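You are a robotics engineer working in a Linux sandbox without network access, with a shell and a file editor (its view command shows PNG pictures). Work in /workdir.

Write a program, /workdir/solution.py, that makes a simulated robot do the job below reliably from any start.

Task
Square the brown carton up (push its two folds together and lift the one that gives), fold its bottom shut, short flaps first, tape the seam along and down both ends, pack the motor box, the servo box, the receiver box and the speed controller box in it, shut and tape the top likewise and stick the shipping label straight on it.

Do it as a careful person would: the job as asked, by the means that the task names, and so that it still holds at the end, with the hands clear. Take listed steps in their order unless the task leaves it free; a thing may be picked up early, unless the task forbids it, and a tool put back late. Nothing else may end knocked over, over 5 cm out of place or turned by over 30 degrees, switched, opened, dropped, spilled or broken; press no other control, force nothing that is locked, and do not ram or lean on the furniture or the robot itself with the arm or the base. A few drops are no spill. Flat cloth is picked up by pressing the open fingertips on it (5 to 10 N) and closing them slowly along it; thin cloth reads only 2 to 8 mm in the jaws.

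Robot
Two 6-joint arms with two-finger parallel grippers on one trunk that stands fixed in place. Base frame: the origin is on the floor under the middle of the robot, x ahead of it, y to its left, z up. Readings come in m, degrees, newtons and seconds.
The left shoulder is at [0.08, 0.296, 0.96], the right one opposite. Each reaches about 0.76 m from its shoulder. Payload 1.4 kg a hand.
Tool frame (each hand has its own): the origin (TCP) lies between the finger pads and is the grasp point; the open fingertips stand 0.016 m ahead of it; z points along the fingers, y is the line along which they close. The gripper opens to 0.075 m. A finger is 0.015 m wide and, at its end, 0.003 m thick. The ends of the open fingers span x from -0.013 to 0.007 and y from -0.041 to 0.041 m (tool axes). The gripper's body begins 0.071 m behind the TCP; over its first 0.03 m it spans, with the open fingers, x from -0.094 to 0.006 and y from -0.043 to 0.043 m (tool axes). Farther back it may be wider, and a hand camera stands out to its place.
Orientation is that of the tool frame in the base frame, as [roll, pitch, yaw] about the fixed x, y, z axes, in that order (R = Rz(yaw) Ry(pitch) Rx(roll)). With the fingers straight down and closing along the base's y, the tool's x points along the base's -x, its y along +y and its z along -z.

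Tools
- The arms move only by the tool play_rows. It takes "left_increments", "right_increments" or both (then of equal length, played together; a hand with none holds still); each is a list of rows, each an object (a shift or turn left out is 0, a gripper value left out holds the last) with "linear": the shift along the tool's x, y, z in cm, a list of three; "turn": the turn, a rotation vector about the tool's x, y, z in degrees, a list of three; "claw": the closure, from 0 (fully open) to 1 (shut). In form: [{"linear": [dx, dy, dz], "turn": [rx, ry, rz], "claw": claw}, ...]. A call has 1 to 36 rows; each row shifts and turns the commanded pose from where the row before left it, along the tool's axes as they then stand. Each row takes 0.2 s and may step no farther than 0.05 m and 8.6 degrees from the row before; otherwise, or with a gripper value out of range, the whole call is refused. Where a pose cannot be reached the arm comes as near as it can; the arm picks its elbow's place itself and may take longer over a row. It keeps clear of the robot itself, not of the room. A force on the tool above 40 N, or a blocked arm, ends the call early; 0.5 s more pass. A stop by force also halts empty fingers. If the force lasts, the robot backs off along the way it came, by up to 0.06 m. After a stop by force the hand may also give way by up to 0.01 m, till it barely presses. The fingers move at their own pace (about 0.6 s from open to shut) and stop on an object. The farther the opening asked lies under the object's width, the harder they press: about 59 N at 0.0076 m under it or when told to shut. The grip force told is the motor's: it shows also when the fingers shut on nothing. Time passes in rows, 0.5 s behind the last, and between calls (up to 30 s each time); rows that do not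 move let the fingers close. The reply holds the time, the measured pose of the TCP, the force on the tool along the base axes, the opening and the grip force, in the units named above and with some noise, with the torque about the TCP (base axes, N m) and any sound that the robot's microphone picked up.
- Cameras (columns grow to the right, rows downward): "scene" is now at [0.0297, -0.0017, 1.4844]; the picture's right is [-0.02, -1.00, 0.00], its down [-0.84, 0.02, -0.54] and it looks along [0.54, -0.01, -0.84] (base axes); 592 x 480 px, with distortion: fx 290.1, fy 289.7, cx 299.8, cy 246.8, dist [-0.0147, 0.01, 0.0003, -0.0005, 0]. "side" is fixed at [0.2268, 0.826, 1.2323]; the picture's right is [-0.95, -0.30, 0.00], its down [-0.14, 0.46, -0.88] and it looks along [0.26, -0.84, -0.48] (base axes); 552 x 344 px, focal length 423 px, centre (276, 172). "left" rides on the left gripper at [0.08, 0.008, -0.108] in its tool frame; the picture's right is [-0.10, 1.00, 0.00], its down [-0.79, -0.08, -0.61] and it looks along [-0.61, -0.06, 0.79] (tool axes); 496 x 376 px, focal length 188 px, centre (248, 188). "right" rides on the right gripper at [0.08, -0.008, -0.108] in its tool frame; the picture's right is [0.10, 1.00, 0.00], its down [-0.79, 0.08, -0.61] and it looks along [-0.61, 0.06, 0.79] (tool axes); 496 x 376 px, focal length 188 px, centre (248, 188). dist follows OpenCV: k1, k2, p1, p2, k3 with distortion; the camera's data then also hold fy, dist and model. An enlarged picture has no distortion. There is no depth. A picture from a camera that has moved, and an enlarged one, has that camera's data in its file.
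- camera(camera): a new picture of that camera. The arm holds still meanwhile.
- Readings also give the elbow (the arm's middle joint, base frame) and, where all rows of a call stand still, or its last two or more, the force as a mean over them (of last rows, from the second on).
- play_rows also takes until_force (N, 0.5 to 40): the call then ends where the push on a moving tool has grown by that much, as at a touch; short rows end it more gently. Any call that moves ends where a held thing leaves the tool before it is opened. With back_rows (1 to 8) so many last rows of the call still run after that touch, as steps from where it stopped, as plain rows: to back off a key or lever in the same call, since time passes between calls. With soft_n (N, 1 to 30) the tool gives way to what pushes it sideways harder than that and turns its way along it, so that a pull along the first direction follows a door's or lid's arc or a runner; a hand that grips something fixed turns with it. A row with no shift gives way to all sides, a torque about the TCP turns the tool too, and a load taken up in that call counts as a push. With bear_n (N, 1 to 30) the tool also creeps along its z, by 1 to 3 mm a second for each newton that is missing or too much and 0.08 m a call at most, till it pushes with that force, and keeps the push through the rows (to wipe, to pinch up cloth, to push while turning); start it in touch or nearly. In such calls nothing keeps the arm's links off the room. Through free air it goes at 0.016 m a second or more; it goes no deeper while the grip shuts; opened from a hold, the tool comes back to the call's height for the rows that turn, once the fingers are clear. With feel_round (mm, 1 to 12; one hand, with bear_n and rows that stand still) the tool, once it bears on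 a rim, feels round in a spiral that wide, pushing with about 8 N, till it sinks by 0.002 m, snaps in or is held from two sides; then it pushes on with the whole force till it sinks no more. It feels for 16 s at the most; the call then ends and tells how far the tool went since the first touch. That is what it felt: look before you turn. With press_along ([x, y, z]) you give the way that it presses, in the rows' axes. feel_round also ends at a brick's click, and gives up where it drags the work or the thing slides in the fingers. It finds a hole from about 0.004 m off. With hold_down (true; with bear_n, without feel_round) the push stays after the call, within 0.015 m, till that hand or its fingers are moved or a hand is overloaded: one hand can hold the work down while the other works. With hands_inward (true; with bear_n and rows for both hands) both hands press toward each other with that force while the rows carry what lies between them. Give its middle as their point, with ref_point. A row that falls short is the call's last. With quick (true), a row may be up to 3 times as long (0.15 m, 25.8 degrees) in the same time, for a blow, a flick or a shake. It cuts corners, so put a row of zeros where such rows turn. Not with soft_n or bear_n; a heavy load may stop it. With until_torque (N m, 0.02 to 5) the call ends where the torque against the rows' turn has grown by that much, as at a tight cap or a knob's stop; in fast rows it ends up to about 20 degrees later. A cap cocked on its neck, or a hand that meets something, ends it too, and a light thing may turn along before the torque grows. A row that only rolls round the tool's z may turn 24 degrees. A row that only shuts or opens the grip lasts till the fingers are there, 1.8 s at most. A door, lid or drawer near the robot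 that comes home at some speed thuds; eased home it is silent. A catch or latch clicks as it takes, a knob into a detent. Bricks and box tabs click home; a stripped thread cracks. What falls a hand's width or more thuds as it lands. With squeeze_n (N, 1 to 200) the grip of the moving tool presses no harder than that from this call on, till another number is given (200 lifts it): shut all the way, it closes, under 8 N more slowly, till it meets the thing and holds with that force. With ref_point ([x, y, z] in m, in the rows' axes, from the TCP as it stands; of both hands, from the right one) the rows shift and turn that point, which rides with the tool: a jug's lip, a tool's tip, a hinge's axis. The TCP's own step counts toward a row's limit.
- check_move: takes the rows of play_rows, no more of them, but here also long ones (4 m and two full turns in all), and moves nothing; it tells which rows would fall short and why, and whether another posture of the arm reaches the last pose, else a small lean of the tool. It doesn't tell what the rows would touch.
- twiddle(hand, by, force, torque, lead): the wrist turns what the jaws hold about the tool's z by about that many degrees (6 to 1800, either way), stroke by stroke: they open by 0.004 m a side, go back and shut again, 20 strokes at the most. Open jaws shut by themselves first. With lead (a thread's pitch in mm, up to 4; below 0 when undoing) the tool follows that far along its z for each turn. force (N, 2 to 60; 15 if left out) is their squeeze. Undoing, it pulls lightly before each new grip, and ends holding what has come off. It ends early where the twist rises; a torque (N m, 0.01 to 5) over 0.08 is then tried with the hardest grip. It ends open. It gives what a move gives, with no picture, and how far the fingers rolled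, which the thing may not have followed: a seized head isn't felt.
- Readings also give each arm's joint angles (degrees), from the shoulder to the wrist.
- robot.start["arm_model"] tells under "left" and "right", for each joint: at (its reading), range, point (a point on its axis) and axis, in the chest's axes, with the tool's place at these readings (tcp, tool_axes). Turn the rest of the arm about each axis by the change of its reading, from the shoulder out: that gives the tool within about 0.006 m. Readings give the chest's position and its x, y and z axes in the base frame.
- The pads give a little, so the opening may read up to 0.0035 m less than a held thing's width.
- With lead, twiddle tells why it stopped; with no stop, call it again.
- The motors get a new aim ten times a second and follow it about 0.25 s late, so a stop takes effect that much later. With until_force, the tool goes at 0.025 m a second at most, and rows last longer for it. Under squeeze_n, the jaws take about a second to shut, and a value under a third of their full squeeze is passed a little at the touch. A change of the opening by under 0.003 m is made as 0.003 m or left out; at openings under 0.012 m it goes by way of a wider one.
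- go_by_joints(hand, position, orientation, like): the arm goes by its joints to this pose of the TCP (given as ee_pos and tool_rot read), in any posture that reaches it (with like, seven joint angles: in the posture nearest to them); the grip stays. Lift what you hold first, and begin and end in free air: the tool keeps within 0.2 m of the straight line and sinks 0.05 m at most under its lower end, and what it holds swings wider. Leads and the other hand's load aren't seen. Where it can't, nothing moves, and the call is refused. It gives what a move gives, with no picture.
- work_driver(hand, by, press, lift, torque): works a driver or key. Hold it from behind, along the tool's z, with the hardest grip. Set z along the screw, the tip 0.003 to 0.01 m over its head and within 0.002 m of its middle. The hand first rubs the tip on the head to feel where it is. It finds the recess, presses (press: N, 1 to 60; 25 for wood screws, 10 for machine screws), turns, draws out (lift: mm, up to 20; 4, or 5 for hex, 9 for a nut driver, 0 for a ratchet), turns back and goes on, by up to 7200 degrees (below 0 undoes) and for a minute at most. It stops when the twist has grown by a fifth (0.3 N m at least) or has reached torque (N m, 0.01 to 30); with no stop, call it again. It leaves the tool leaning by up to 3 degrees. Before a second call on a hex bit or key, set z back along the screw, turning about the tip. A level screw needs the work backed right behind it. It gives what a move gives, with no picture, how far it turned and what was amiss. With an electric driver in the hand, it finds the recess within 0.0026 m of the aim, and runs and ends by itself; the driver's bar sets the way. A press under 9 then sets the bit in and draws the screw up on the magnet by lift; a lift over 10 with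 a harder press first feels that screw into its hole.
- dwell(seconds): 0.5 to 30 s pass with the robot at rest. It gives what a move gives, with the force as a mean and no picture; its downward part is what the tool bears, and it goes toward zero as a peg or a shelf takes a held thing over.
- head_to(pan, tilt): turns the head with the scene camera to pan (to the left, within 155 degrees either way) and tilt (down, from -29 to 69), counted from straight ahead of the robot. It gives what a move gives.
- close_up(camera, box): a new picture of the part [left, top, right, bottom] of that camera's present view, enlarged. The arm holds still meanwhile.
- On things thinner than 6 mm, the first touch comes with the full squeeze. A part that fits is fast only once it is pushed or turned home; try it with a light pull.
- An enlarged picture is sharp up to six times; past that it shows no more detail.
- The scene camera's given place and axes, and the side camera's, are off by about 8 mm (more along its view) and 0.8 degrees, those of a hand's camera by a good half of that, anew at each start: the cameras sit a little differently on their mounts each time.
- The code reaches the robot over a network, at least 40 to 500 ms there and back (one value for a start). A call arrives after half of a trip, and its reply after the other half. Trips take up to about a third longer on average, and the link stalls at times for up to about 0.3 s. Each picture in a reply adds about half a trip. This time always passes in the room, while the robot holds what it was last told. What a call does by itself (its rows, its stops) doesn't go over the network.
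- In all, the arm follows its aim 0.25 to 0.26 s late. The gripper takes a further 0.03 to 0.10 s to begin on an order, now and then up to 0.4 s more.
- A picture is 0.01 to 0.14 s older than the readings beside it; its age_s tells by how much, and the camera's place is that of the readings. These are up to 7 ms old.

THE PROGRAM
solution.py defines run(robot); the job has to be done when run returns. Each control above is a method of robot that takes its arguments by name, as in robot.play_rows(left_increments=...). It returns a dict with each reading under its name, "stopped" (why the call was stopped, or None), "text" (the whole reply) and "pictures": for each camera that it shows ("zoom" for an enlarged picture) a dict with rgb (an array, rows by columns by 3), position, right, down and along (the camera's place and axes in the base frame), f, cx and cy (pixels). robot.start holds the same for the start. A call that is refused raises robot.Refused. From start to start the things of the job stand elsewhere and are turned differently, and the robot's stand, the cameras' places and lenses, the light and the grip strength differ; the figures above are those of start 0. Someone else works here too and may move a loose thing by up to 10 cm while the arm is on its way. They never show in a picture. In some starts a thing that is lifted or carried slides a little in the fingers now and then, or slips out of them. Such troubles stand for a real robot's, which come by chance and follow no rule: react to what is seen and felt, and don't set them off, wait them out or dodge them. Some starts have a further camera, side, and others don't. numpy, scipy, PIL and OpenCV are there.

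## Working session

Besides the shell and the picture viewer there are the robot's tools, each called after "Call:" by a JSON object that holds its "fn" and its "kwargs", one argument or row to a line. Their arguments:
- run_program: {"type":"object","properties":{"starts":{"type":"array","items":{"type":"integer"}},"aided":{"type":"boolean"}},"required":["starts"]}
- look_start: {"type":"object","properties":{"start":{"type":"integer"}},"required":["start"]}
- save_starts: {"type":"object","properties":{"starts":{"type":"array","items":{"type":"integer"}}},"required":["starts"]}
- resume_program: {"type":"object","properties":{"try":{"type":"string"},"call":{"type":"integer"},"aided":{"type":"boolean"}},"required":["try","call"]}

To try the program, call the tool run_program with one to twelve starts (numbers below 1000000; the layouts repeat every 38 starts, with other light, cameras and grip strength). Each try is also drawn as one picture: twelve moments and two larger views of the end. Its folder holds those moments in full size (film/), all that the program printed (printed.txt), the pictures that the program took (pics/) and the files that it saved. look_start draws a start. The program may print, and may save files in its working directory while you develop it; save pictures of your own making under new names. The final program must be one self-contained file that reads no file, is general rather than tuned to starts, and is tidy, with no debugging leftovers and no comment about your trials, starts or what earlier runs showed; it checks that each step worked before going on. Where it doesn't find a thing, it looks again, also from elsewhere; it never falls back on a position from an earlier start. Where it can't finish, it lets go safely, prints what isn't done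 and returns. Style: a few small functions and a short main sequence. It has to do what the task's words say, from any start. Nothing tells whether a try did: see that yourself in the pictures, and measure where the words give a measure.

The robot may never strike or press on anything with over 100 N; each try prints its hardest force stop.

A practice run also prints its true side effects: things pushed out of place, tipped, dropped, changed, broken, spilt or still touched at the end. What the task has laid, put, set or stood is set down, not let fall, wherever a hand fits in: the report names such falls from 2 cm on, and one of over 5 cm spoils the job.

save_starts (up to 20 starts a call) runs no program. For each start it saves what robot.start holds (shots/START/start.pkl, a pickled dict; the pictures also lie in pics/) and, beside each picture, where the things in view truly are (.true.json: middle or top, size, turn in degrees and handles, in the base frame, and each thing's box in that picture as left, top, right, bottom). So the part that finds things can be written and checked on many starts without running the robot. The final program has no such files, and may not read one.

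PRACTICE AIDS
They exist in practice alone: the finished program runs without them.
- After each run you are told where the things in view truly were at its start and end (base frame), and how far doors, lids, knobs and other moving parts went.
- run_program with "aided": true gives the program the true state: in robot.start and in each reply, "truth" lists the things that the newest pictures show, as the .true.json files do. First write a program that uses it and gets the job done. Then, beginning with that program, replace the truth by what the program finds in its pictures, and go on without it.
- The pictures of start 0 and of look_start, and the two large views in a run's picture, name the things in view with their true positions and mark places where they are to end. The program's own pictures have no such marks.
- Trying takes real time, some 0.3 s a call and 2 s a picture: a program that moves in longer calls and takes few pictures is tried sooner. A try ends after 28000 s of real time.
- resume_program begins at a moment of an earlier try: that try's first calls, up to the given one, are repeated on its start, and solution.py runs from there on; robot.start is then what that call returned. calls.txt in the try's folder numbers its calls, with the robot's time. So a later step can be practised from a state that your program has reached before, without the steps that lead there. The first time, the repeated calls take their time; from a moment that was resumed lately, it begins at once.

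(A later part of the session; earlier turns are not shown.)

View /workdir/v/b.png

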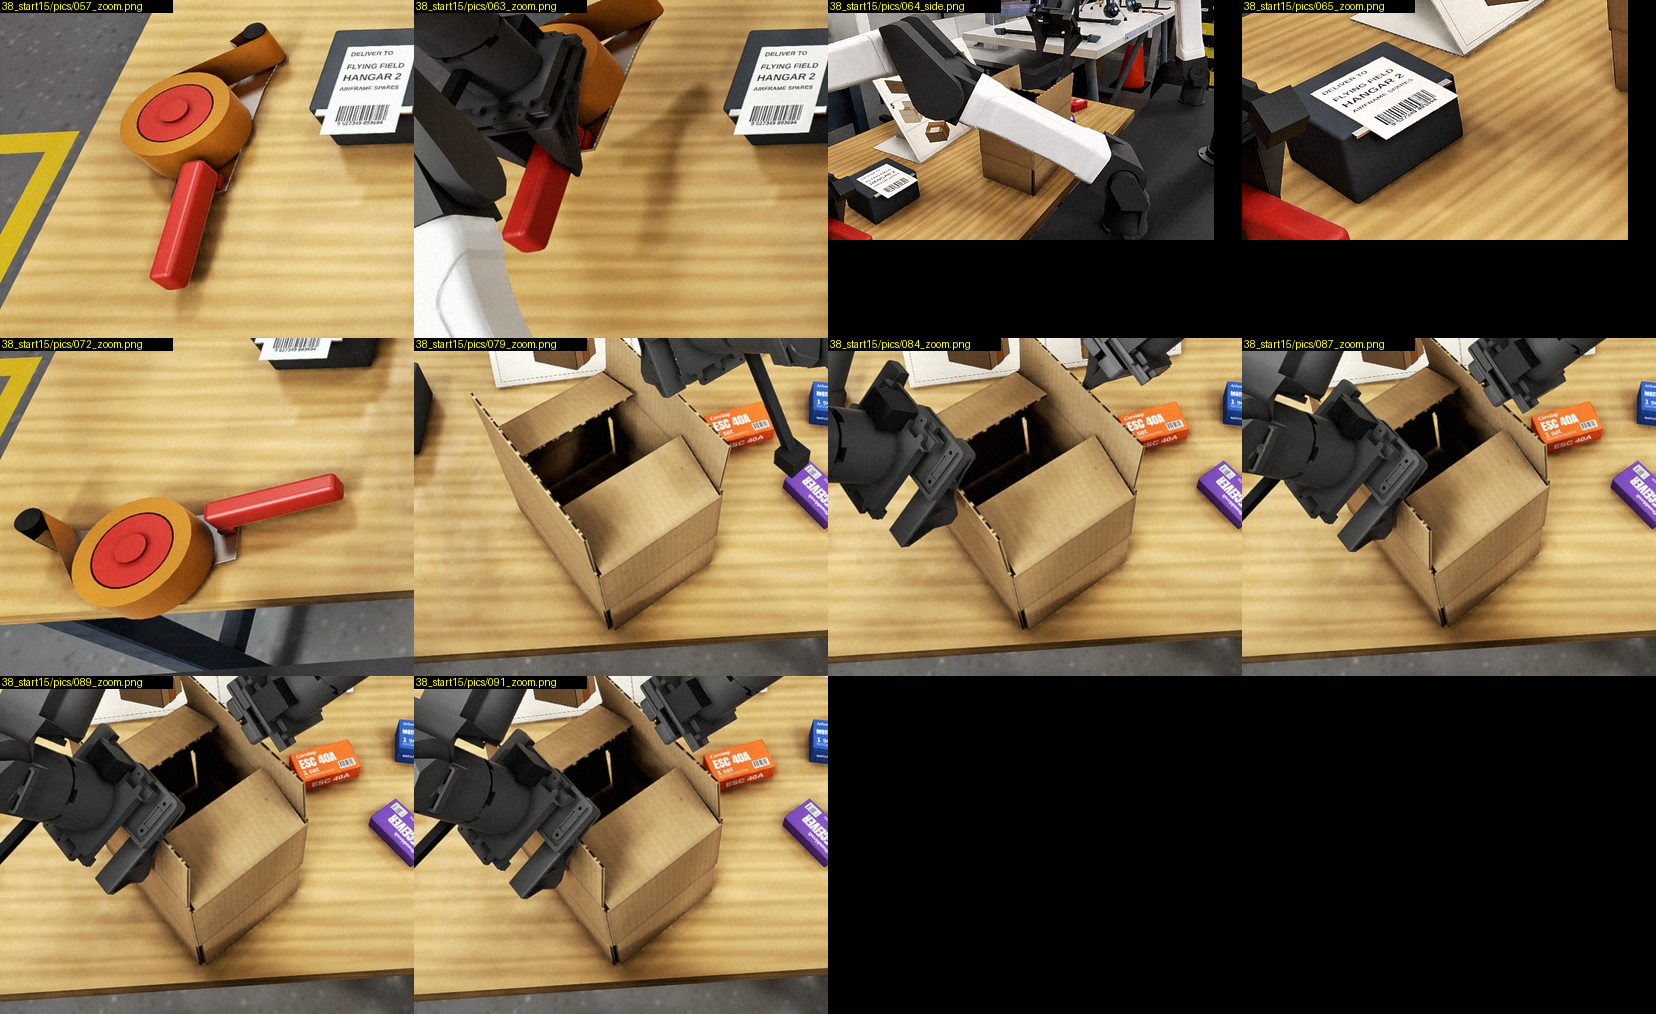

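```bash
cd /workdir; ls; ls src exp tools runs; cat src/base.py; cat src/rig.py
```

```text
__pycache__
build.sh
exp
pics
runs
shots
solution.py
src
start0
tools
v
exp:
e1.py
e10.py
e11.py
e12.py
e13.py
e14.py
e15.py
e16.py
e17.py
e18.py
e19.py
e2.py
e20.py
e3.py
e4.py
e5.py
e6.py
e7.py
e8.py
e9.py
lib1.py

runs:
003_start1
004_start1
005_start19
006_start19
007_start15
008_start15
009_start15
010_start15
011_start15
012_start15
013_start15
014_start15
015_start15
016_start15
017_start15
017_start6
018_start15
019_start15
020_start15
021_start15
022_start15
023_start15
024_start15
025_start15
026_start15
027_start15
028_start15
029_start15
030_start15
031_start15
032_start15
033_start15
034_start15
035_start15
036_start15
037_start15
038_start15

src:
base.py
body.py
dev.py
dev_old.py
rig.py
vision0.py

tools:
bodyfit.py
cal1.py
cal2.py
cal3.py
cal4.py
col1.py
common.py
k1.py
k2.py
k3.py
k4.py
k5.py
k6.py
k7.py
k8.py
lay.py
montage.py
show.sh
truth.py
import numpy as np
import cv2
from scipy.optimize import least_squares
from scipy.spatial.distance import cdist
from scipy.spatial.transform import Rotation, Slerp

TABLE = 0.72
HANDS = ("left", "right")
OTHER = {"left": "right", "right": "left"}
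SIDE = {"left": 1.0, "right": -1.0}
X, Y, Z = np.eye(3)
DOWN = np.diag([-1.0, 1.0, -1.0])
CUBE = np.array([(i, j, k) for i in (-1, 1) for j in (-1, 1) for k in (-1, 1)], float)
# name: half sizes, and the hue, its spread and the least saturation of the colour
BOXES = {"motor box": ((0.028, 0.026, 0.019), (221, 22, 0.3)),
         "servo box": ((0.0375, 0.0225, 0.015), (358, 13, 0.45)),
         "receiver box": ((0.040, 0.024, 0.012), (280, 35, 0.25)),
         "speed controller box": ((0.045, 0.025, 0.014), (20, 10, 0.62))}
OPEN = 0.075
TIP = np.array([-0.003, 0.0, 0.016])
STIFFNESS = np.array([350.0, 400, 350, 14, 14, 12])
JOINT_LOW = np.array([-148.0, -88, 2, -88, 2, -118])
JOINT_HIGH = np.array([173.0, 118, 175, 88, 178, 118])


class Trouble(Exception):
    """A step could not be done."""


def sind(degrees):
    return np.sin(np.radians(degrees))


def cosd(degrees):
    return np.cos(np.radians(degrees))


def vec(*a):
    return np.array(a, float)


def unit(v):
    return np.asarray(v, float) / np.linalg.norm(v)


def rot(axis, degrees):
    return Rotation.from_rotvec(np.multiply.outer(np.radians(degrees), unit(axis))).as_matrix()


def turn_of(R):
    return Rotation.from_matrix(R).as_rotvec(degrees=True)


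def heading(v):
    return np.degrees(np.arctan2(v[1], v[0]))


def wrap(a, period=360.0):
    return (a + period / 2) % period - period / 2


def frame(z, x=None, y=None):
    """Tool orientation with the fingers along z and its x (or y) axis as near as possible to the one given."""
    z = unit(z)
    if x is None:
        x = np.cross(y, z)
    x = unit(x - (x @ z) * z)
    return np.column_stack([x, np.cross(z, x), z])


def joints_for(hand, p, R):
    """The six joint angles for a tool pose, or None when it is too far."""
    s = SIDE[hand]
    w = p - 0.1663 * R[:, 2] - 0.044 * R[:, 0] - vec(0.06, 0.3 * s, 0.96)
    pan = np.degrees(np.arctan2(w[1], w[0]))
    local = rot(Z, -pan) @ R
    swing = np.degrees(np.arcsin(np.clip(local[1, 2], -1, 1)))
    pitch = np.arctan2(-local[2, 2], local[0, 2])
    rest = (rot(Y, np.degrees(pitch)) @ rot(Z, swing)).T @ local
    roll = np.degrees(np.arctan2(rest[2, 1], rest[1, 1]))
    r, h = np.hypot(w[0], w[1]) - 0.02 - 0.074 * np.cos(pitch), w[2] + 0.074 * np.sin(pitch)
    upper, fore = 0.264, np.hypot(0.245, 0.06)
    c = (r * r + h * h - upper ** 2 - fore ** 2) / (2 * upper * fore)
    if abs(c) > 1:
        return None
    bend = np.arccos(c)
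    shoulder = np.degrees(np.arctan2(r, h) - np.arctan2(fore * np.sin(bend), upper + fore * np.cos(bend)))
    elbow = np.degrees(bend + np.arctan2(0.06, 0.245))
    return vec(-s * pan, shoulder, elbow, np.degrees(pitch) - shoulder - elbow + 90, 90 + s * swing, -s * roll)


def margin(hand, p, R):
    """Degrees left to the nearest joint limit (or to the stretched elbow); below 0 the pose is out of reach."""
    q = joints_for(hand, p, R)
    if q is None:
        return -90.0
    return min((q - JOINT_LOW).min(), (JOINT_HIGH - q).min(), q[2] - 22)


def links(hand, q):
    """Origins and axes of the upper arm, the forearm, the wrist link and the tool, for one or many postures."""
    s, q = SIDE[hand], np.transpose(q)
    plane = rot(Z, -s * q[0])
    upper = plane @ rot(Y, q[1])
    fore = upper @ rot(Y, q[2] - 90)
    link = fore @ rot(Y, q[3])
    R = link @ rot(Z, s * (q[4] - 90)) @ rot(Y, 90) @ rot(Z, -s * q[5])
    elbow = vec(0.06, 0.3 * s, 0.96) + plane @ (0.02 * X) + upper @ (0.264 * Z)
    knuckle = elbow + fore @ vec(0.245, 0, 0.06)
    wrist = knuckle + link @ (0.074 * X)
    return (elbow, upper), (knuckle, fore), (wrist, link), (wrist + R @ vec(0.044, 0, 0.1663), R)


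def pose_at(hand, q):
    return links(hand, q)[-1]


def between(a, b, t):
    return a[0] + (b[0] - a[0]) * t, a[1] @ Rotation.from_rotvec(t * turn_of(a[1].T @ b[1]), degrees=True).as_matrix()


def jacobian(hand, q, point):
    """How a point of the tool (in tool axes) shifts for each joint's turn, in metres a radian."""
    def place(q):
        p, R = pose_at(hand, q)
        return p + R @ point
    return np.column_stack([place(q + 0.01 * d) - place(q) for d in np.eye(6)]) / np.radians(0.01)


def loaded(hand, pose, force, point=TIP):
    """The aim that leaves the soft arm at this pose while it pushes with this force."""
    q = joints_for(hand, *pose)
    return pose_at(hand, q + np.degrees(jacobian(hand, q, point).T @ force / STIFFNESS))


def at(place, R, point=TIP):
    """The tool pose that brings a point of the tool to a place."""
    return place - R @ point, R


class Rig:
    """The robot, with its poses and pictures corrected by the calibration."""

    def __init__(self, robot):
        self.robot, self.reply = robot, robot.start
        self.zero = {hand: np.zeros(6) for hand in HANDS}
        self.mount = {camera: np.zeros(6) for camera in HANDS + ("scene",)}
        self.sent = {hand: self.read(hand) for hand in HANDS}
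        self.things, self.load = {}, {hand: () for hand in HANDS}

    def read(self, hand):
        return vec(*self.reply[hand + "_ee_pos"]), Rotation.from_euler("xyz", self.reply[hand + "_tool_rot"], degrees=True).as_matrix()

    def shifted(self, hand, pose, sign):
        q = joints_for(hand, *pose)
        if q is None:
            raise Trouble("the %s hand cannot reach" % hand)
        return pose_at(hand, q + sign * self.zero[hand])

    def pose(self, hand):
        return self.shifted(hand, self.read(hand), 1)

    def aim(self, hand):
        return self.shifted(hand, self.sent[hand], 1)

    def tip(self, hand):
        p, R = self.pose(hand)
        return p + R @ TIP

    def force(self, hand):
        return vec(*self.reply[hand + "_contact_force"])

    def gap(self, hand):
        return self.reply[hand + "_finger_gap"]

    def move(self, ways, step=0.035, turn=7.0, claw=None, **options):
        """Leads one or both hands through way points, in step with each other. Tells whether it ran to the end."""
        count = max(len(way) for way in ways.values())
        ways = {hand: [self.aim(hand)] + list(way) + [way[-1]] * (count - len(way)) for hand, way in ways.items()}
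        poses = {hand: [] for hand in ways}
        for k in range(count):
            rows = int(np.ceil(max([1.0] + [max(np.linalg.norm(w[k + 1][0] - w[k][0]) / step,
                                                np.linalg.norm(turn_of(w[k][1].T @ w[k + 1][1])) / turn) for w in ways.values()])))
            for hand, w in ways.items():
                poses[hand] += [self.shifted(hand, between(w[k], w[k + 1], (i + 1) / rows), -1) for i in range(rows)]
        for first in range(0, len(poses[hand]), 36):
            call = {}
            for hand in ways:
                call[hand + "_increments"] = rows = []
                for p, R in poses[hand][first:first + 36]:
                    p0, R0 = self.sent[hand]
                    rows.append({"linear": (100 * R0.T @ (p - p0)).tolist(), "turn": turn_of(R0.T @ R).tolist()})
                    if claw is not None:
                        rows[-1]["claw"] = float(claw)
                    self.sent[hand] = p, R
            self.reply = self.robot.play_rows(**call, **options)
            if self.reply["stopped"] or "out of reach" in self.reply["text"]:
                self.sent.update({hand: self.read(hand) for hand in ways})
                return False
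        return True

    def settle(self, goals, **options):
        """Makes up for what the joints' friction has left of the way to a pose in free air."""
        ways = {}
        for hand, goal in goals.items():
            q = joints_for(hand, *self.aim(hand)) + joints_for(hand, *goal) - joints_for(hand, *self.pose(hand))
            ways[hand] = [pose_at(hand, q)]
        return self.move(ways, **options)

    def grip(self, hand, opening, **options):
        return self.move({hand: [self.aim(hand)]}, claw=1 - opening / OPEN, **options)


    def room(self, hand, gap=None, but=()):
        """A function that tells how much room the arm has in given postures, with all else as it stands now."""
        other = OTHER[hand]
        balls = arm_balls(other, joints_for(other, *self.pose(other)), self.gap(other), self.load[other])[0]
        blocks = FIXED + [TABLE_BLOCK] + [block for name, parts in self.things.items() if name not in but for block in parts]
        gap = self.gap(hand) if gap is None else gap
        return lambda q: clearance(arm_balls(hand, q, gap, self.load[hand]), blocks, balls)

    def route(self, hand, goal, gap=None):
        end = joints_for(hand, *goal)
        if end is None or margin(hand, *goal) < -3:
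            raise Trouble("the %s hand cannot reach" % hand)
        way = find_route(joints_for(hand, *self.aim(hand)), end, self.room(hand, max(self.gap(hand), gap or 0)))
        return [pose_at(hand, q) for a, b in zip(way, way[1:]) for q in stride(a, b, 6.0)[1:]]

    def travel(self, hand, goal, then=(), opening=None):
        """Takes a hand through free air to a pose, and straight on through further ones."""
        claw = None if opening is None else 1 - opening / OPEN
        if not self.move({hand: self.route(hand, goal, opening) + list(then)}, step=0.045, turn=8.0, claw=claw):
            raise Trouble("the %s arm was stopped on its way" % hand)
```

```bash
cd /workdir; cat src/body.py; cat src/dev.py; cat exp/lib1.py; cat exp/e19.py; cat exp/e20.py
```

```text
LEVEL = np.eye(3)
TABLE_BLOCK = vec(0.6, 0.1, 0.36), LEVEL, vec(0.5, 0.8, 0.36)
FIXED = [(vec(0.04, 0, 0.5), LEVEL, vec(0.123, 0.44, 0.358)), (vec(-0.06, 0, 1.2), LEVEL, vec(0.04, 0.04, 0.4)),
         (vec(0.045, 0.3, 0.9), LEVEL, vec(0.062, 0.062, 0.052)), (vec(0.045, -0.3, 0.9), LEVEL, vec(0.062, 0.062, 0.052)),
         (vec(0.75, -0.8, 1.0), LEVEL, vec(0.3, 0.24, 0.5)), (vec(1.1, 0, 1.0), LEVEL, vec(0.2, 1.0, 0.5))]


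def arm_balls(hand, q, gap=0.0, load=()):
    """The arm in one or many postures as balls (x, y, z, radius), fingers first, with what it holds last."""
    tool = [(-0.003, y * (gap / 2 + 0.002), 0.010, 0.006) for y in (-1, 1)]
    tool += [(x, y * (gap / 2 + 0.003), z, 0.010) for y in (-1, 1)
             for x, z in ((-0.005, -0.008), (-0.004, -0.03), (-0.024, -0.03), (-0.004, -0.055), (-0.03, -0.055), (-0.052, -0.055))]
    tool += [(x, y, -0.086, 0.017) for x in (-0.011, -0.044, -0.077) for y in (-0.028, 0, 0.028)]
    tool += [(-0.044, 0, z, 0.033) for z in (-0.115, -0.14, -0.166)]
    tool += [(0.02, 0, -0.125, 0.008), (0.05, 0, -0.122, 0.008), (0.088, 0, -0.118, 0.02)]
    wrist = [(0, 0, 0.062, 0.038), (-0.04, 0, 0.045, 0.035), (-0.074, 0, 0, 0.045)]
    fore = [(-t, 0, 0, 0.04) for t in (0.05, 0.1, 0.15, 0.2)]
    upper = [(0, 0, 0, 0.05), (0, 0, -0.08, 0.045)]
    frames = links(hand, np.atleast_2d(q))
    balls = []
    for k, local in ((3, tool), (2, wrist), (1, fore), (0, upper), (3, load)):
        (p, R), local = frames[k], np.reshape(local, (-1, 4))
        middles = p[:, None] + local[:, :3] @ R.transpose(0, 2, 1)
        balls.append(np.concatenate([middles, np.broadcast_to(local[:, 3:], middles.shape[:2] + (1,))], axis=2))
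    return np.concatenate(balls, axis=1)


def clearance(balls, blocks, others=None):
    """For each posture, the least distance from its balls to any block (middle, axes, half sizes) or other ball."""
    least = np.ones(balls.shape[:-1])
    for middle, axes, half in blocks:
        out = np.abs((balls[..., :3] - middle) @ axes) - half
        least = np.minimum(least, np.linalg.norm(np.maximum(out, 0), axis=-1) + np.minimum(out.max(axis=-1), 0))
    if others is not None:
        apart = cdist(balls[..., :3].reshape(-1, 3), others[:, :3]) - others[:, 3]
        least = np.minimum(least, apart.min(axis=1).reshape(least.shape))
    return (least - balls[..., 3]).min(axis=-1)


def stride(a, b, step=2.0):
    return np.linspace(a, b, int(np.abs(b - a).max() / step) + 2)


def find_route(start, goal, room, keep=0.025):
    """Postures from start to goal, joined by straight lines in the joints, along which room(postures) stays clear."""
    ends = np.array([start, goal])
    tight = np.minimum(room(ends) - 0.002, keep)

    def free(a, b):
        way = stride(a, b)
        need = np.min([t + 0.0008 * np.abs(way - end).max(axis=1) for t, end in zip(tight, ends)], axis=0)
        return (room(way) >= np.minimum(need, keep)).all()
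    if free(start, goal):
        return [start, goal]
    dice = np.random.default_rng(0)
    trees = [[start]], [[goal]]
    for turn in range(1500):
        grown, other = trees[turn % 2], trees[1 - turn % 2]
        aim = np.clip(start + (goal - start) * dice.uniform() + dice.normal(0, 15 + turn / 25, 6), JOINT_LOW + 8, JOINT_HIGH - 8)
        aim[2] = max(aim[2], 28)
        way = min(grown, key=lambda w: np.linalg.norm(w[-1] - aim))
        aim = way[-1] + (aim - way[-1]) * min(1, 30 / np.linalg.norm(aim - way[-1]))
        if not free(way[-1], aim):
            continue
        grown.append(way + [aim])
        back = min(other, key=lambda w: np.linalg.norm(w[-1] - aim))
        if free(aim, back[-1]):
            way = (way + [aim] + back[::-1])[::1 - 2 * (turn % 2)]
            short, k = [start], 0
            while k < len(way) - 1:
                k = next(j for j in range(len(way) - 1, k, -1) if j == k + 1 or free(way[k], way[j]))
                short.append(way[k])
            return short
    raise Trouble("no free way for the arm")
import json, pickle
np.set_printoptions(precision=4,suppress=True,linewidth=220)
CAL={15:dict(left=([0.65,0.28,-0.8,-0.71,1.59,-1.32],[0.1,0.2,0,-0.7,-0.3,0.4]),right=([-0.03,-0.51,0.25,-0.88,0.02,0.74],[0.4,-0.1,0,6.3,0.1,-6.3]),scene=[-0.11,-0.08,0.52,0.25,-0.94,1.9])}
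class B(Rig):
    def __init__(s,robot,cal=15):
        Rig.__init__(s,robot); s.log=[]; s.T={}; s.cams={}; s.last=robot.start
        if 'left_ee_pos' not in s.reply: pass
        for h in HANDS: s.zero[h]=vec(*CAL[cal][h][0]); s.mount[h]=vec(*CAL[cal][h][1])
        s.note(s.last)
    def note(s,r):
        for t in r.get('truth',[]) or []: s.T[t['name']]=t
    def move(s,ways,*a,**kw):
        ok=Rig.move(s,ways,*a,**kw); r=s.reply
        extra=[l for l in r['text'].split('\n') if not l.startswith(('left_','right_','chest','head','clock','left joints','right joints','stops so far','hardest press'))]
        if extra: print('   ',[e[:170] for e in extra])
        s.log.append((r['clock'],dict(s.sent))); pickle.dump(s.log,open('sent.pkl','wb'))
        if not ok: print('    STOP',r['stopped'],[(h,s.pose(h)[0],joints_for(h,*s.pose(h)).round(0),s.force(h)) for h in ways])
        return ok
    def go(s,tag='',quiet=False,**kw):
        W={h:kw.pop(h) for h in HANDS if h in kw}
        for h,w in W.items():
            m=min(margin(h,*x) for x in w)
            if m<2: print('!! margin',tag,h,round(m,1),joints_for(h,*min(w,key=lambda x:margin(h,*x))))
        ok=s.move(W,**kw); r=s.reply
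        for h in W:
            pm,Rm=s.pose(h); p,R=W[h][-1]
            if not quiet or not ok: print(f"{tag} {h[0]} t={r['clock']} at",pm,'err',((pm-p)*1000).round(1),'rot',turn_of(Rm@R.T).round(1),'F',r[h+'_contact_force'],'gap',r[h+'_finger_gap'],'' if ok else 'STOP')
        return ok
    def by(s,h,d,tag='',**kw):
        p,R=s.aim(h); return s.go(tag,**{h:[(p+d,R)]},**kw)
    def pic(s,cam):
        r=s.robot.camera(camera=cam); s.note(r); s.last=r; return r['pictures'][cam]
    def zoom(s,cam,P,half):
        if cam in ('scene','side'):
            if cam not in s.cams: s.cams[cam]=s.robot.start['pictures'].get(cam) or s.pic(cam)
            pic=s.cams[cam]
        else: pic=s.pic(cam)
        d=np.array(P)-pic['position']; z=d@pic['along']
        u=pic['cx']+pic['f']*(d@pic['right'])/z; v=pic['cy']+pic['f']*(d@pic['down'])/z
        k=half*pic['f']/z; H,Wd=pic['rgb'].shape[:2]
        r=s.robot.close_up(camera=cam,box=[int(max(0,u-k)),int(max(0,v-k*H/Wd)),int(min(Wd,u+k)),int(min(H,v+k*H/Wd))]); s.note(r); s.last=r
        return r['pictures']['zoom']
    def carton(s):
        T={t['name']:t for t in s.last.get('truth',[])}
        c=T.get('brown carton')
        print('   carton',c and (c['centre'],c['yaw'],c['tilt']),{n[13:].replace('bottom','B').replace('top','T').replace(' flap',''):t['now'] for n,t in sorted(T.items()) if n.startswith('brown carton') and 'now' in t and abs(t['now'])>1.5 and n[13:]!='back wall'})
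def cpose(b):
    T={t['name'][13:]:t for t in b.last['truth'] if t['name'].startswith('brown carton')}
    A=[np.array(T[n]['axis'])*k for n,k in (('back bottom flap',1),('front top flap',1),('front bottom flap',-1),('back top flap',-1)) if n in T]
    Bb=[-np.array(T[n]['axis']) for n in ('left wall','right wall','back wall') if n in T]
    a=unit(np.mean(A,0)); bb=np.mean(Bb,0) if Bb else Z*np.sign(T['inside']['top'][2]-T['']['centre'][2]); bb=unit(bb-(bb@a)*a); n=np.cross(a,bb)
    th=[T[k]['now'] for k in ('left wall','right wall') if k in T]+[180-T[k]['now'] for k in ('back wall',) if k in T]; th=th[0] if th else 90
    return np.array(T['']['centre'])+(0.0018+0.075*sind(th))*n+0.075*cosd(th)*a,np.column_stack([a,bb,n])
def see(b,c='scene',P=(0.38,0.03,0.82),half=0.24):
    b.zoom(c,vec(*P),half); b.carton()
def heading(v): return np.degrees(np.arctan2(v[1],v[0]))
def resumed(robot,run=None,cal=15):
    if 'left_ee_pos' not in robot.start:
        r=robot.dwell(seconds=0.5); r['pictures']={}; robot.start.update(r)
    b=B(robot,cal)
    if run:
        import glob
        b.log=[l for l in pickle.load(open(glob.glob('/workdir/runs/%03d_*/sent.pkl'%run)[0],'rb')) if l[0]<=robot.start['clock']+0.05]; b.sent=dict(b.log[-1][1])
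    return b
def swing(hand,a,b_,n=8):
    q0,q1=joints_for(hand,*a),joints_for(hand,*b_)
    return [pose_at(hand,q0+(q1-q0)*(i+1)/n) for i in range(n)]
def world(b,carton=True):
    T=b.T
    for n in BOXES:
        if n in T: b.things[n]=[(vec(*T[n]['centre']),rot(Z,T[n]['yaw']),vec(*BOXES[n][0]))]
    b.things['card']=[(vec(0.70,0.02,0.83),rot(Z,-3),vec(0.09,0.19,0.12))]
    b.things['feeder']=[(vec(0.575,0.377,0.757),LEVEL,vec(0.07,0.065,0.04))]
    b.things['gun']=[(vec(0.52,0.56,0.75),LEVEL,vec(0.155,0.065,0.03))]
    if carton:
        c,A=cpose(b); b.things['carton']=[(c,A,vec(0.109,0.1265,0.0785))]
EDGE=vec(0.007,0,0.016)
def clampR(inward,d,beta): return frame(inward*cosd(beta)+d*sind(beta),x=inward*sind(beta)-d*cosd(beta))
def carry(b,c0,yaw0,phi,steps,F=10,beta=42,gap=0.04,look=False):
    def P(h,c,yaw,turn,off,f=0):
        a=rot(Z,yaw)@X; fw=np.cross(Z,a); d=cosd(phi+turn)*fw-sind(phi+turn)*Z; inward=SIDE[h]*a
        return loaded(h,at(c-(0.1086+off)*inward,clampR(inward,d,beta),EDGE),f*inward,EDGE)
    b.go('out',**{h:swing(h,b.aim(h),(P(h,c0,yaw0,0,0.05)[0]+0.07*Z,P(h,c0,yaw0,0,0.05)[1]))+[P(h,c0,yaw0,0,0.02),P(h,c0,yaw0,0,0.008)] for h in HANDS},claw=1-gap/OPEN)
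    b.go('squeeze',**{h:[P(h,c0,yaw0,0,0),P(h,c0,yaw0,0,0,F)] for h in HANDS},step=0.005,turn=2)
    if look: see(b)
    b.go('carry',**{h:[P(h,*s,0,F) for s in steps] for h in HANDS},step=0.015,turn=5)
    if look: see(b)
    b.go('free',**{h:[P(h,*steps[-1],0),P(h,*steps[-1],0.01),P(h,*steps[-1],0.05)] for h in HANDS},step=0.008,turn=3,quiet=True)
def turn_steps(c0,c1,yaw0,yaw1,h0,h1,w1=None):
    out=[]
    for t in range(0,91,10):
        c=c0+(c1-c0)*t/90; c[2]=0.72+h0*cosd(t)+h1*sind(t)+0.012; out.append((c,yaw0+(yaw1-yaw0)*min(1,t/45),t))
    return out+[(vec(*c1[:2],0.72+h1-0.002),yaw1,90)]
def hold(c,A,psi,bend,flip=-1,r=0.056):
    a,b,n=A.T; out=-b*cosd(bend)+n*sind(bend); nn=n*cosd(bend)+b*sind(bend)
    return c-0.0505*b+0.0767*n+r*out,frame(-out*cosd(psi)+a*sind(psi),y=flip*nn)
def orient(az,tilt,roll):
    lean=rot(Z,az)@X; return rot(np.cross(Z,lean),tilt)@rot(Z,roll)@DOWN
def tipat(hinge,inw,phi,r=0.055,off=0.006): return hinge+r*(sind(phi)*inw+cosd(phi)*Z)+off*(-cosd(phi)*inw+sind(phi)*Z)
def cnow(b):
    T={t['name'][13:]:t for t in b.last['truth'] if t['name'].startswith('brown carton')}
    c,A=cpose(b); th=[T[k]['now'] for k in ('left wall','right wall') if k in T]+[180-T[k]['now'] for k in ('back wall',) if k in T]
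    return c,A,(th[0] if th else 90)
def stand_up(b,goal,gyaw,psi=-30,bend=28):
    see(b); world(b); c,A=cpose(b); yaw=heading(A[:,0])
    p,R=hold(c,A,psi,bend); p0=hold(c,A,psi,3)[0]+0.005*A[:,0]; pre=(p0-0.05*R[:,2],R)
    b.travel('left',(vec(0.30,0.45,0.95),DOWN))
    b.travel('right',pre,[(p0,R)],opening=0.06); b.grip('right',0)
    def P(t,lift=0.02,bd=None):
        u=t/90; y=yaw+(gyaw-yaw)*u**2; Ak=rot(Z,y)@rot(X,-t)
        ck=c+(goal-c)*u; ck[2]=0.72+0.0785*cosd(t)+0.1265*sind(t)+lift
        return hold(ck,Ak,psi,bend-bend*u if bd is None else bd)
    b.go('turn',right=[P(t) for t in range(0,91,15)]+[P(90,-0.002),P(90,-0.004,10)],step=0.02,turn=5)
    see(b); world(b)
import itertools
def flapb(hinge,inw,phi,w):
    u=sind(phi)*inw+cosd(phi)*Z; t=np.cross(Z,inw); return hinge+0.038*u,np.column_stack([u,t,np.cross(u,t)]),vec(0.038,w,0.002)
def pick_fold(b,h,hinge,inw,shift,phis,extra,w=0.07):
    o=OTHER[h]; ob=arm_balls(o,joints_for(o,*b.pose(o)),b.gap(o))[0]; t=np.cross(Z,inw); L=[]
    for az,tilt,roll in itertools.product(range(-180,180,30),(10,20,30,40,50),range(-180,180,30)):
        R=orient(az,tilt,roll); P=[at(tipat(hinge,inw,f)+shift,R) for f in phis]; m=min(margin(h,*p) for p in P)
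        if m<5: continue
        Bs=arm_balls(h,np.array([joints_for(h,*p) for p in P]))
        k=min(min(clearance(B[2:14],[flapb(hinge,inw,f,w)])+0.012,clearance(B[14:],[flapb(hinge,inw,f,w)]),clearance(B,extra+FIXED)) for B,f in zip(Bs,phis))
        k2=clearance(Bs,[],ob).min()
        L.append((min(m/25,k/0.015,k2/0.05),(az,tilt,roll),round(m),round(k*1000),round(k2*1000)))
    L.sort(); print('pick',L[-3:]); return orient(*L[-1][1])
def ctop(b):
    c,A,th=cnow(b); a,_,n=A.T; a=unit(a*vec(1,1,0)); n=unit(n*vec(1,1,0)); return c,a,n
def gun_grasp(origin,yaw,rev,ga=0,u=-0.21):
    G=rot(Z,yaw); roller=origin+G@vec(0.1415,-0.0505,0)
    return roller+G@vec(u,0.033,-0.004),G@rot(Y,-ga)@rot(Z,180*rev)@DOWN
def up(P,h): return P[0]+h*Z,P[1]
LPARK=(vec(0.16,0.66,0.97),rot(Z,60)@DOWN)
def gun(b,P=(0.5,0.55,0.75)):
    pic=b.zoom('scene',vec(*P),0.22); T={t['name']:t for t in b.last['truth']}; g=T.get('red tape gun'); v=find_gun(pic)
    if v: v=(v[0]-v[1]@vec(0.1415,-0.0505,0),heading(v[1][:,0]))
    print('   gun',g and (g['centre'],g['yaw'],g['tilt']),v); return (vec(*g['centre']),g['yaw']) if g else v
def run(robot):
    b=resumed(robot)
    stand_up(b,vec(0.385,0.055,0),-90,psi=-45,bend=26)
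    b.grip('right',0.05); p,R=b.aim('right'); b.go('off',right=[(p+vec(-0.01,-0.04,0.055),rot(X,15)@R)]); see(b); world(b)
    c,A,th=cnow(b); print(c,th); a,_,n=A.T
    front=vec(*b.T['brown carton']['centre'][:2],0.8935); w=a*cosd(th)+n*sind(th); top=front+0.0768*w; print(top)
    def P(h,phi,off=0.006,dz=0):
        inw=SIDE[h]*a
        return at(tipat(top-0.105*inw,inw,phi,0.058,off=off)+dz*Z,frame(-Z*cosd(40)+inw*sind(40),x=-inw))
    for h in ('right','left'): b.travel(h,P(h,0,0.04,0.02),opening=0.075)
    b.go('near',**{h:[P(h,0,0.006)] for h in HANDS},step=0.012); see(b)
    b.go('fold',**{h:[P(h,f) for f in (20,45,70,90)] for h in HANDS},step=0.04); see(b)
    b.go('fold',**{h:[P(h,f) for f in (110,130)] for h in HANDS},step=0.012); see(b)
    b.go('back',**{h:[P(h,f,0.012) for f in (110,90,70,50)]+[P(h,30,0.03,0.04)] for h in HANDS},step=0.02); see(b)
    robot.dwell(seconds=15); see(b)
def run(robot):
    b=resumed(robot,36)
    see(b); world(b); c,A=cpose(b); yaw=heading(A[:,0])
    b.travel('left',LPARK)
    o,gy=gun(b); del b.things['gun']
    P=gun_grasp(o,gy,0); print(joints_for('left',*P))
    b.travel('left',up(P,0.07),opening=0.06); b.go('down',left=[P],step=0.02); b.grip('left',0); print(b.gap('left'))
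    b.go('lift',left=[up(P,0.1)],step=0.02); print(b.reply['left_contact_force'],b.reply['left_torque']); gun(b); b.zoom('side',vec(0.5,0.55,0.83),0.2)
    y2=102; o2=vec(0.35,0.40,0.749)-rot(Z,y2)@vec(-0.0685,-0.0175,0); Q=gun_grasp(o2,y2,0); print(joints_for('left',*Q))
    b.go('carry',left=swing('left',b.aim('left'),up(Q,0.1))+[up(Q,0.02),Q],step=0.02); b.grip('left',0.06); b.go('up',left=[up(Q,0.07)])
    o,gy=o2,y2
    P=gun_grasp(o,gy,1,10); print(joints_for('left',*P))
    b.things['gun']=[(o,rot(Z,gy),vec(0.155,0.065,0.03))]
    b.travel('left',LPARK); gun(b,(0.35,0.45,0.75))
    # yaw the carton
    psi=-50; H=hold(c,A,psi,7); b.travel('right',(H[0]+vec(-0.005,-0.035,0.05),rot(X,10)@H[1]),[H],opening=0.05); b.grip('right',0)
    W=[hold(c+(vec(0.40,0.05,c[2])-c)*u+0.003*Z,rot(Z,(-145-yaw)*u)@A,psi,5) for u in np.linspace(0,1,7)]
    b.go('yaw',right=W+[up(W[-1],-0.003)],step=0.015,turn=5); b.grip('right',0.05); b.by('right',0.05*Z-0.03*b.aim('right')[1][:,2]); see(b); world(b)
    c,a,n=ctop(b); top=vec(*c[:2],0.897)
    Rl=frame(-Z*cosd(40)+n*sind(40),x=-n); Rr=frame(-Z*cosd(50)-sind(50)*(rot(Z,-110)@(-a)),x=n)
    def P(h,phi,off=0.006,dz=0):
        inw=SIDE[h]*n
        return at(tipat(top-0.0768*inw,inw,phi,0.052,off=off)+dz*Z,Rl if h=='left' else Rr)
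    for h in ('right','left'): b.travel(h,P(h,0,0.04,0.02),opening=0.075*(h=='left'))
    b.go('near',**{h:[P(h,-5,0.006)] for h in HANDS},step=0.012); see(b)
    b.go('fold',**{h:[P(h,f) for f in (20,45,70,90)] for h in HANDS},step=0.04); see(b)
    b.go('fold',**{h:[P(h,f) for f in (97,)] for h in HANDS},step=0.012); see(b)
    b.go('back',**{h:[P(h,f,0.012) for f in (90,70,50,30)]+[P(h,20,0.03,0.03)] for h in HANDS},step=0.02); see(b)
```

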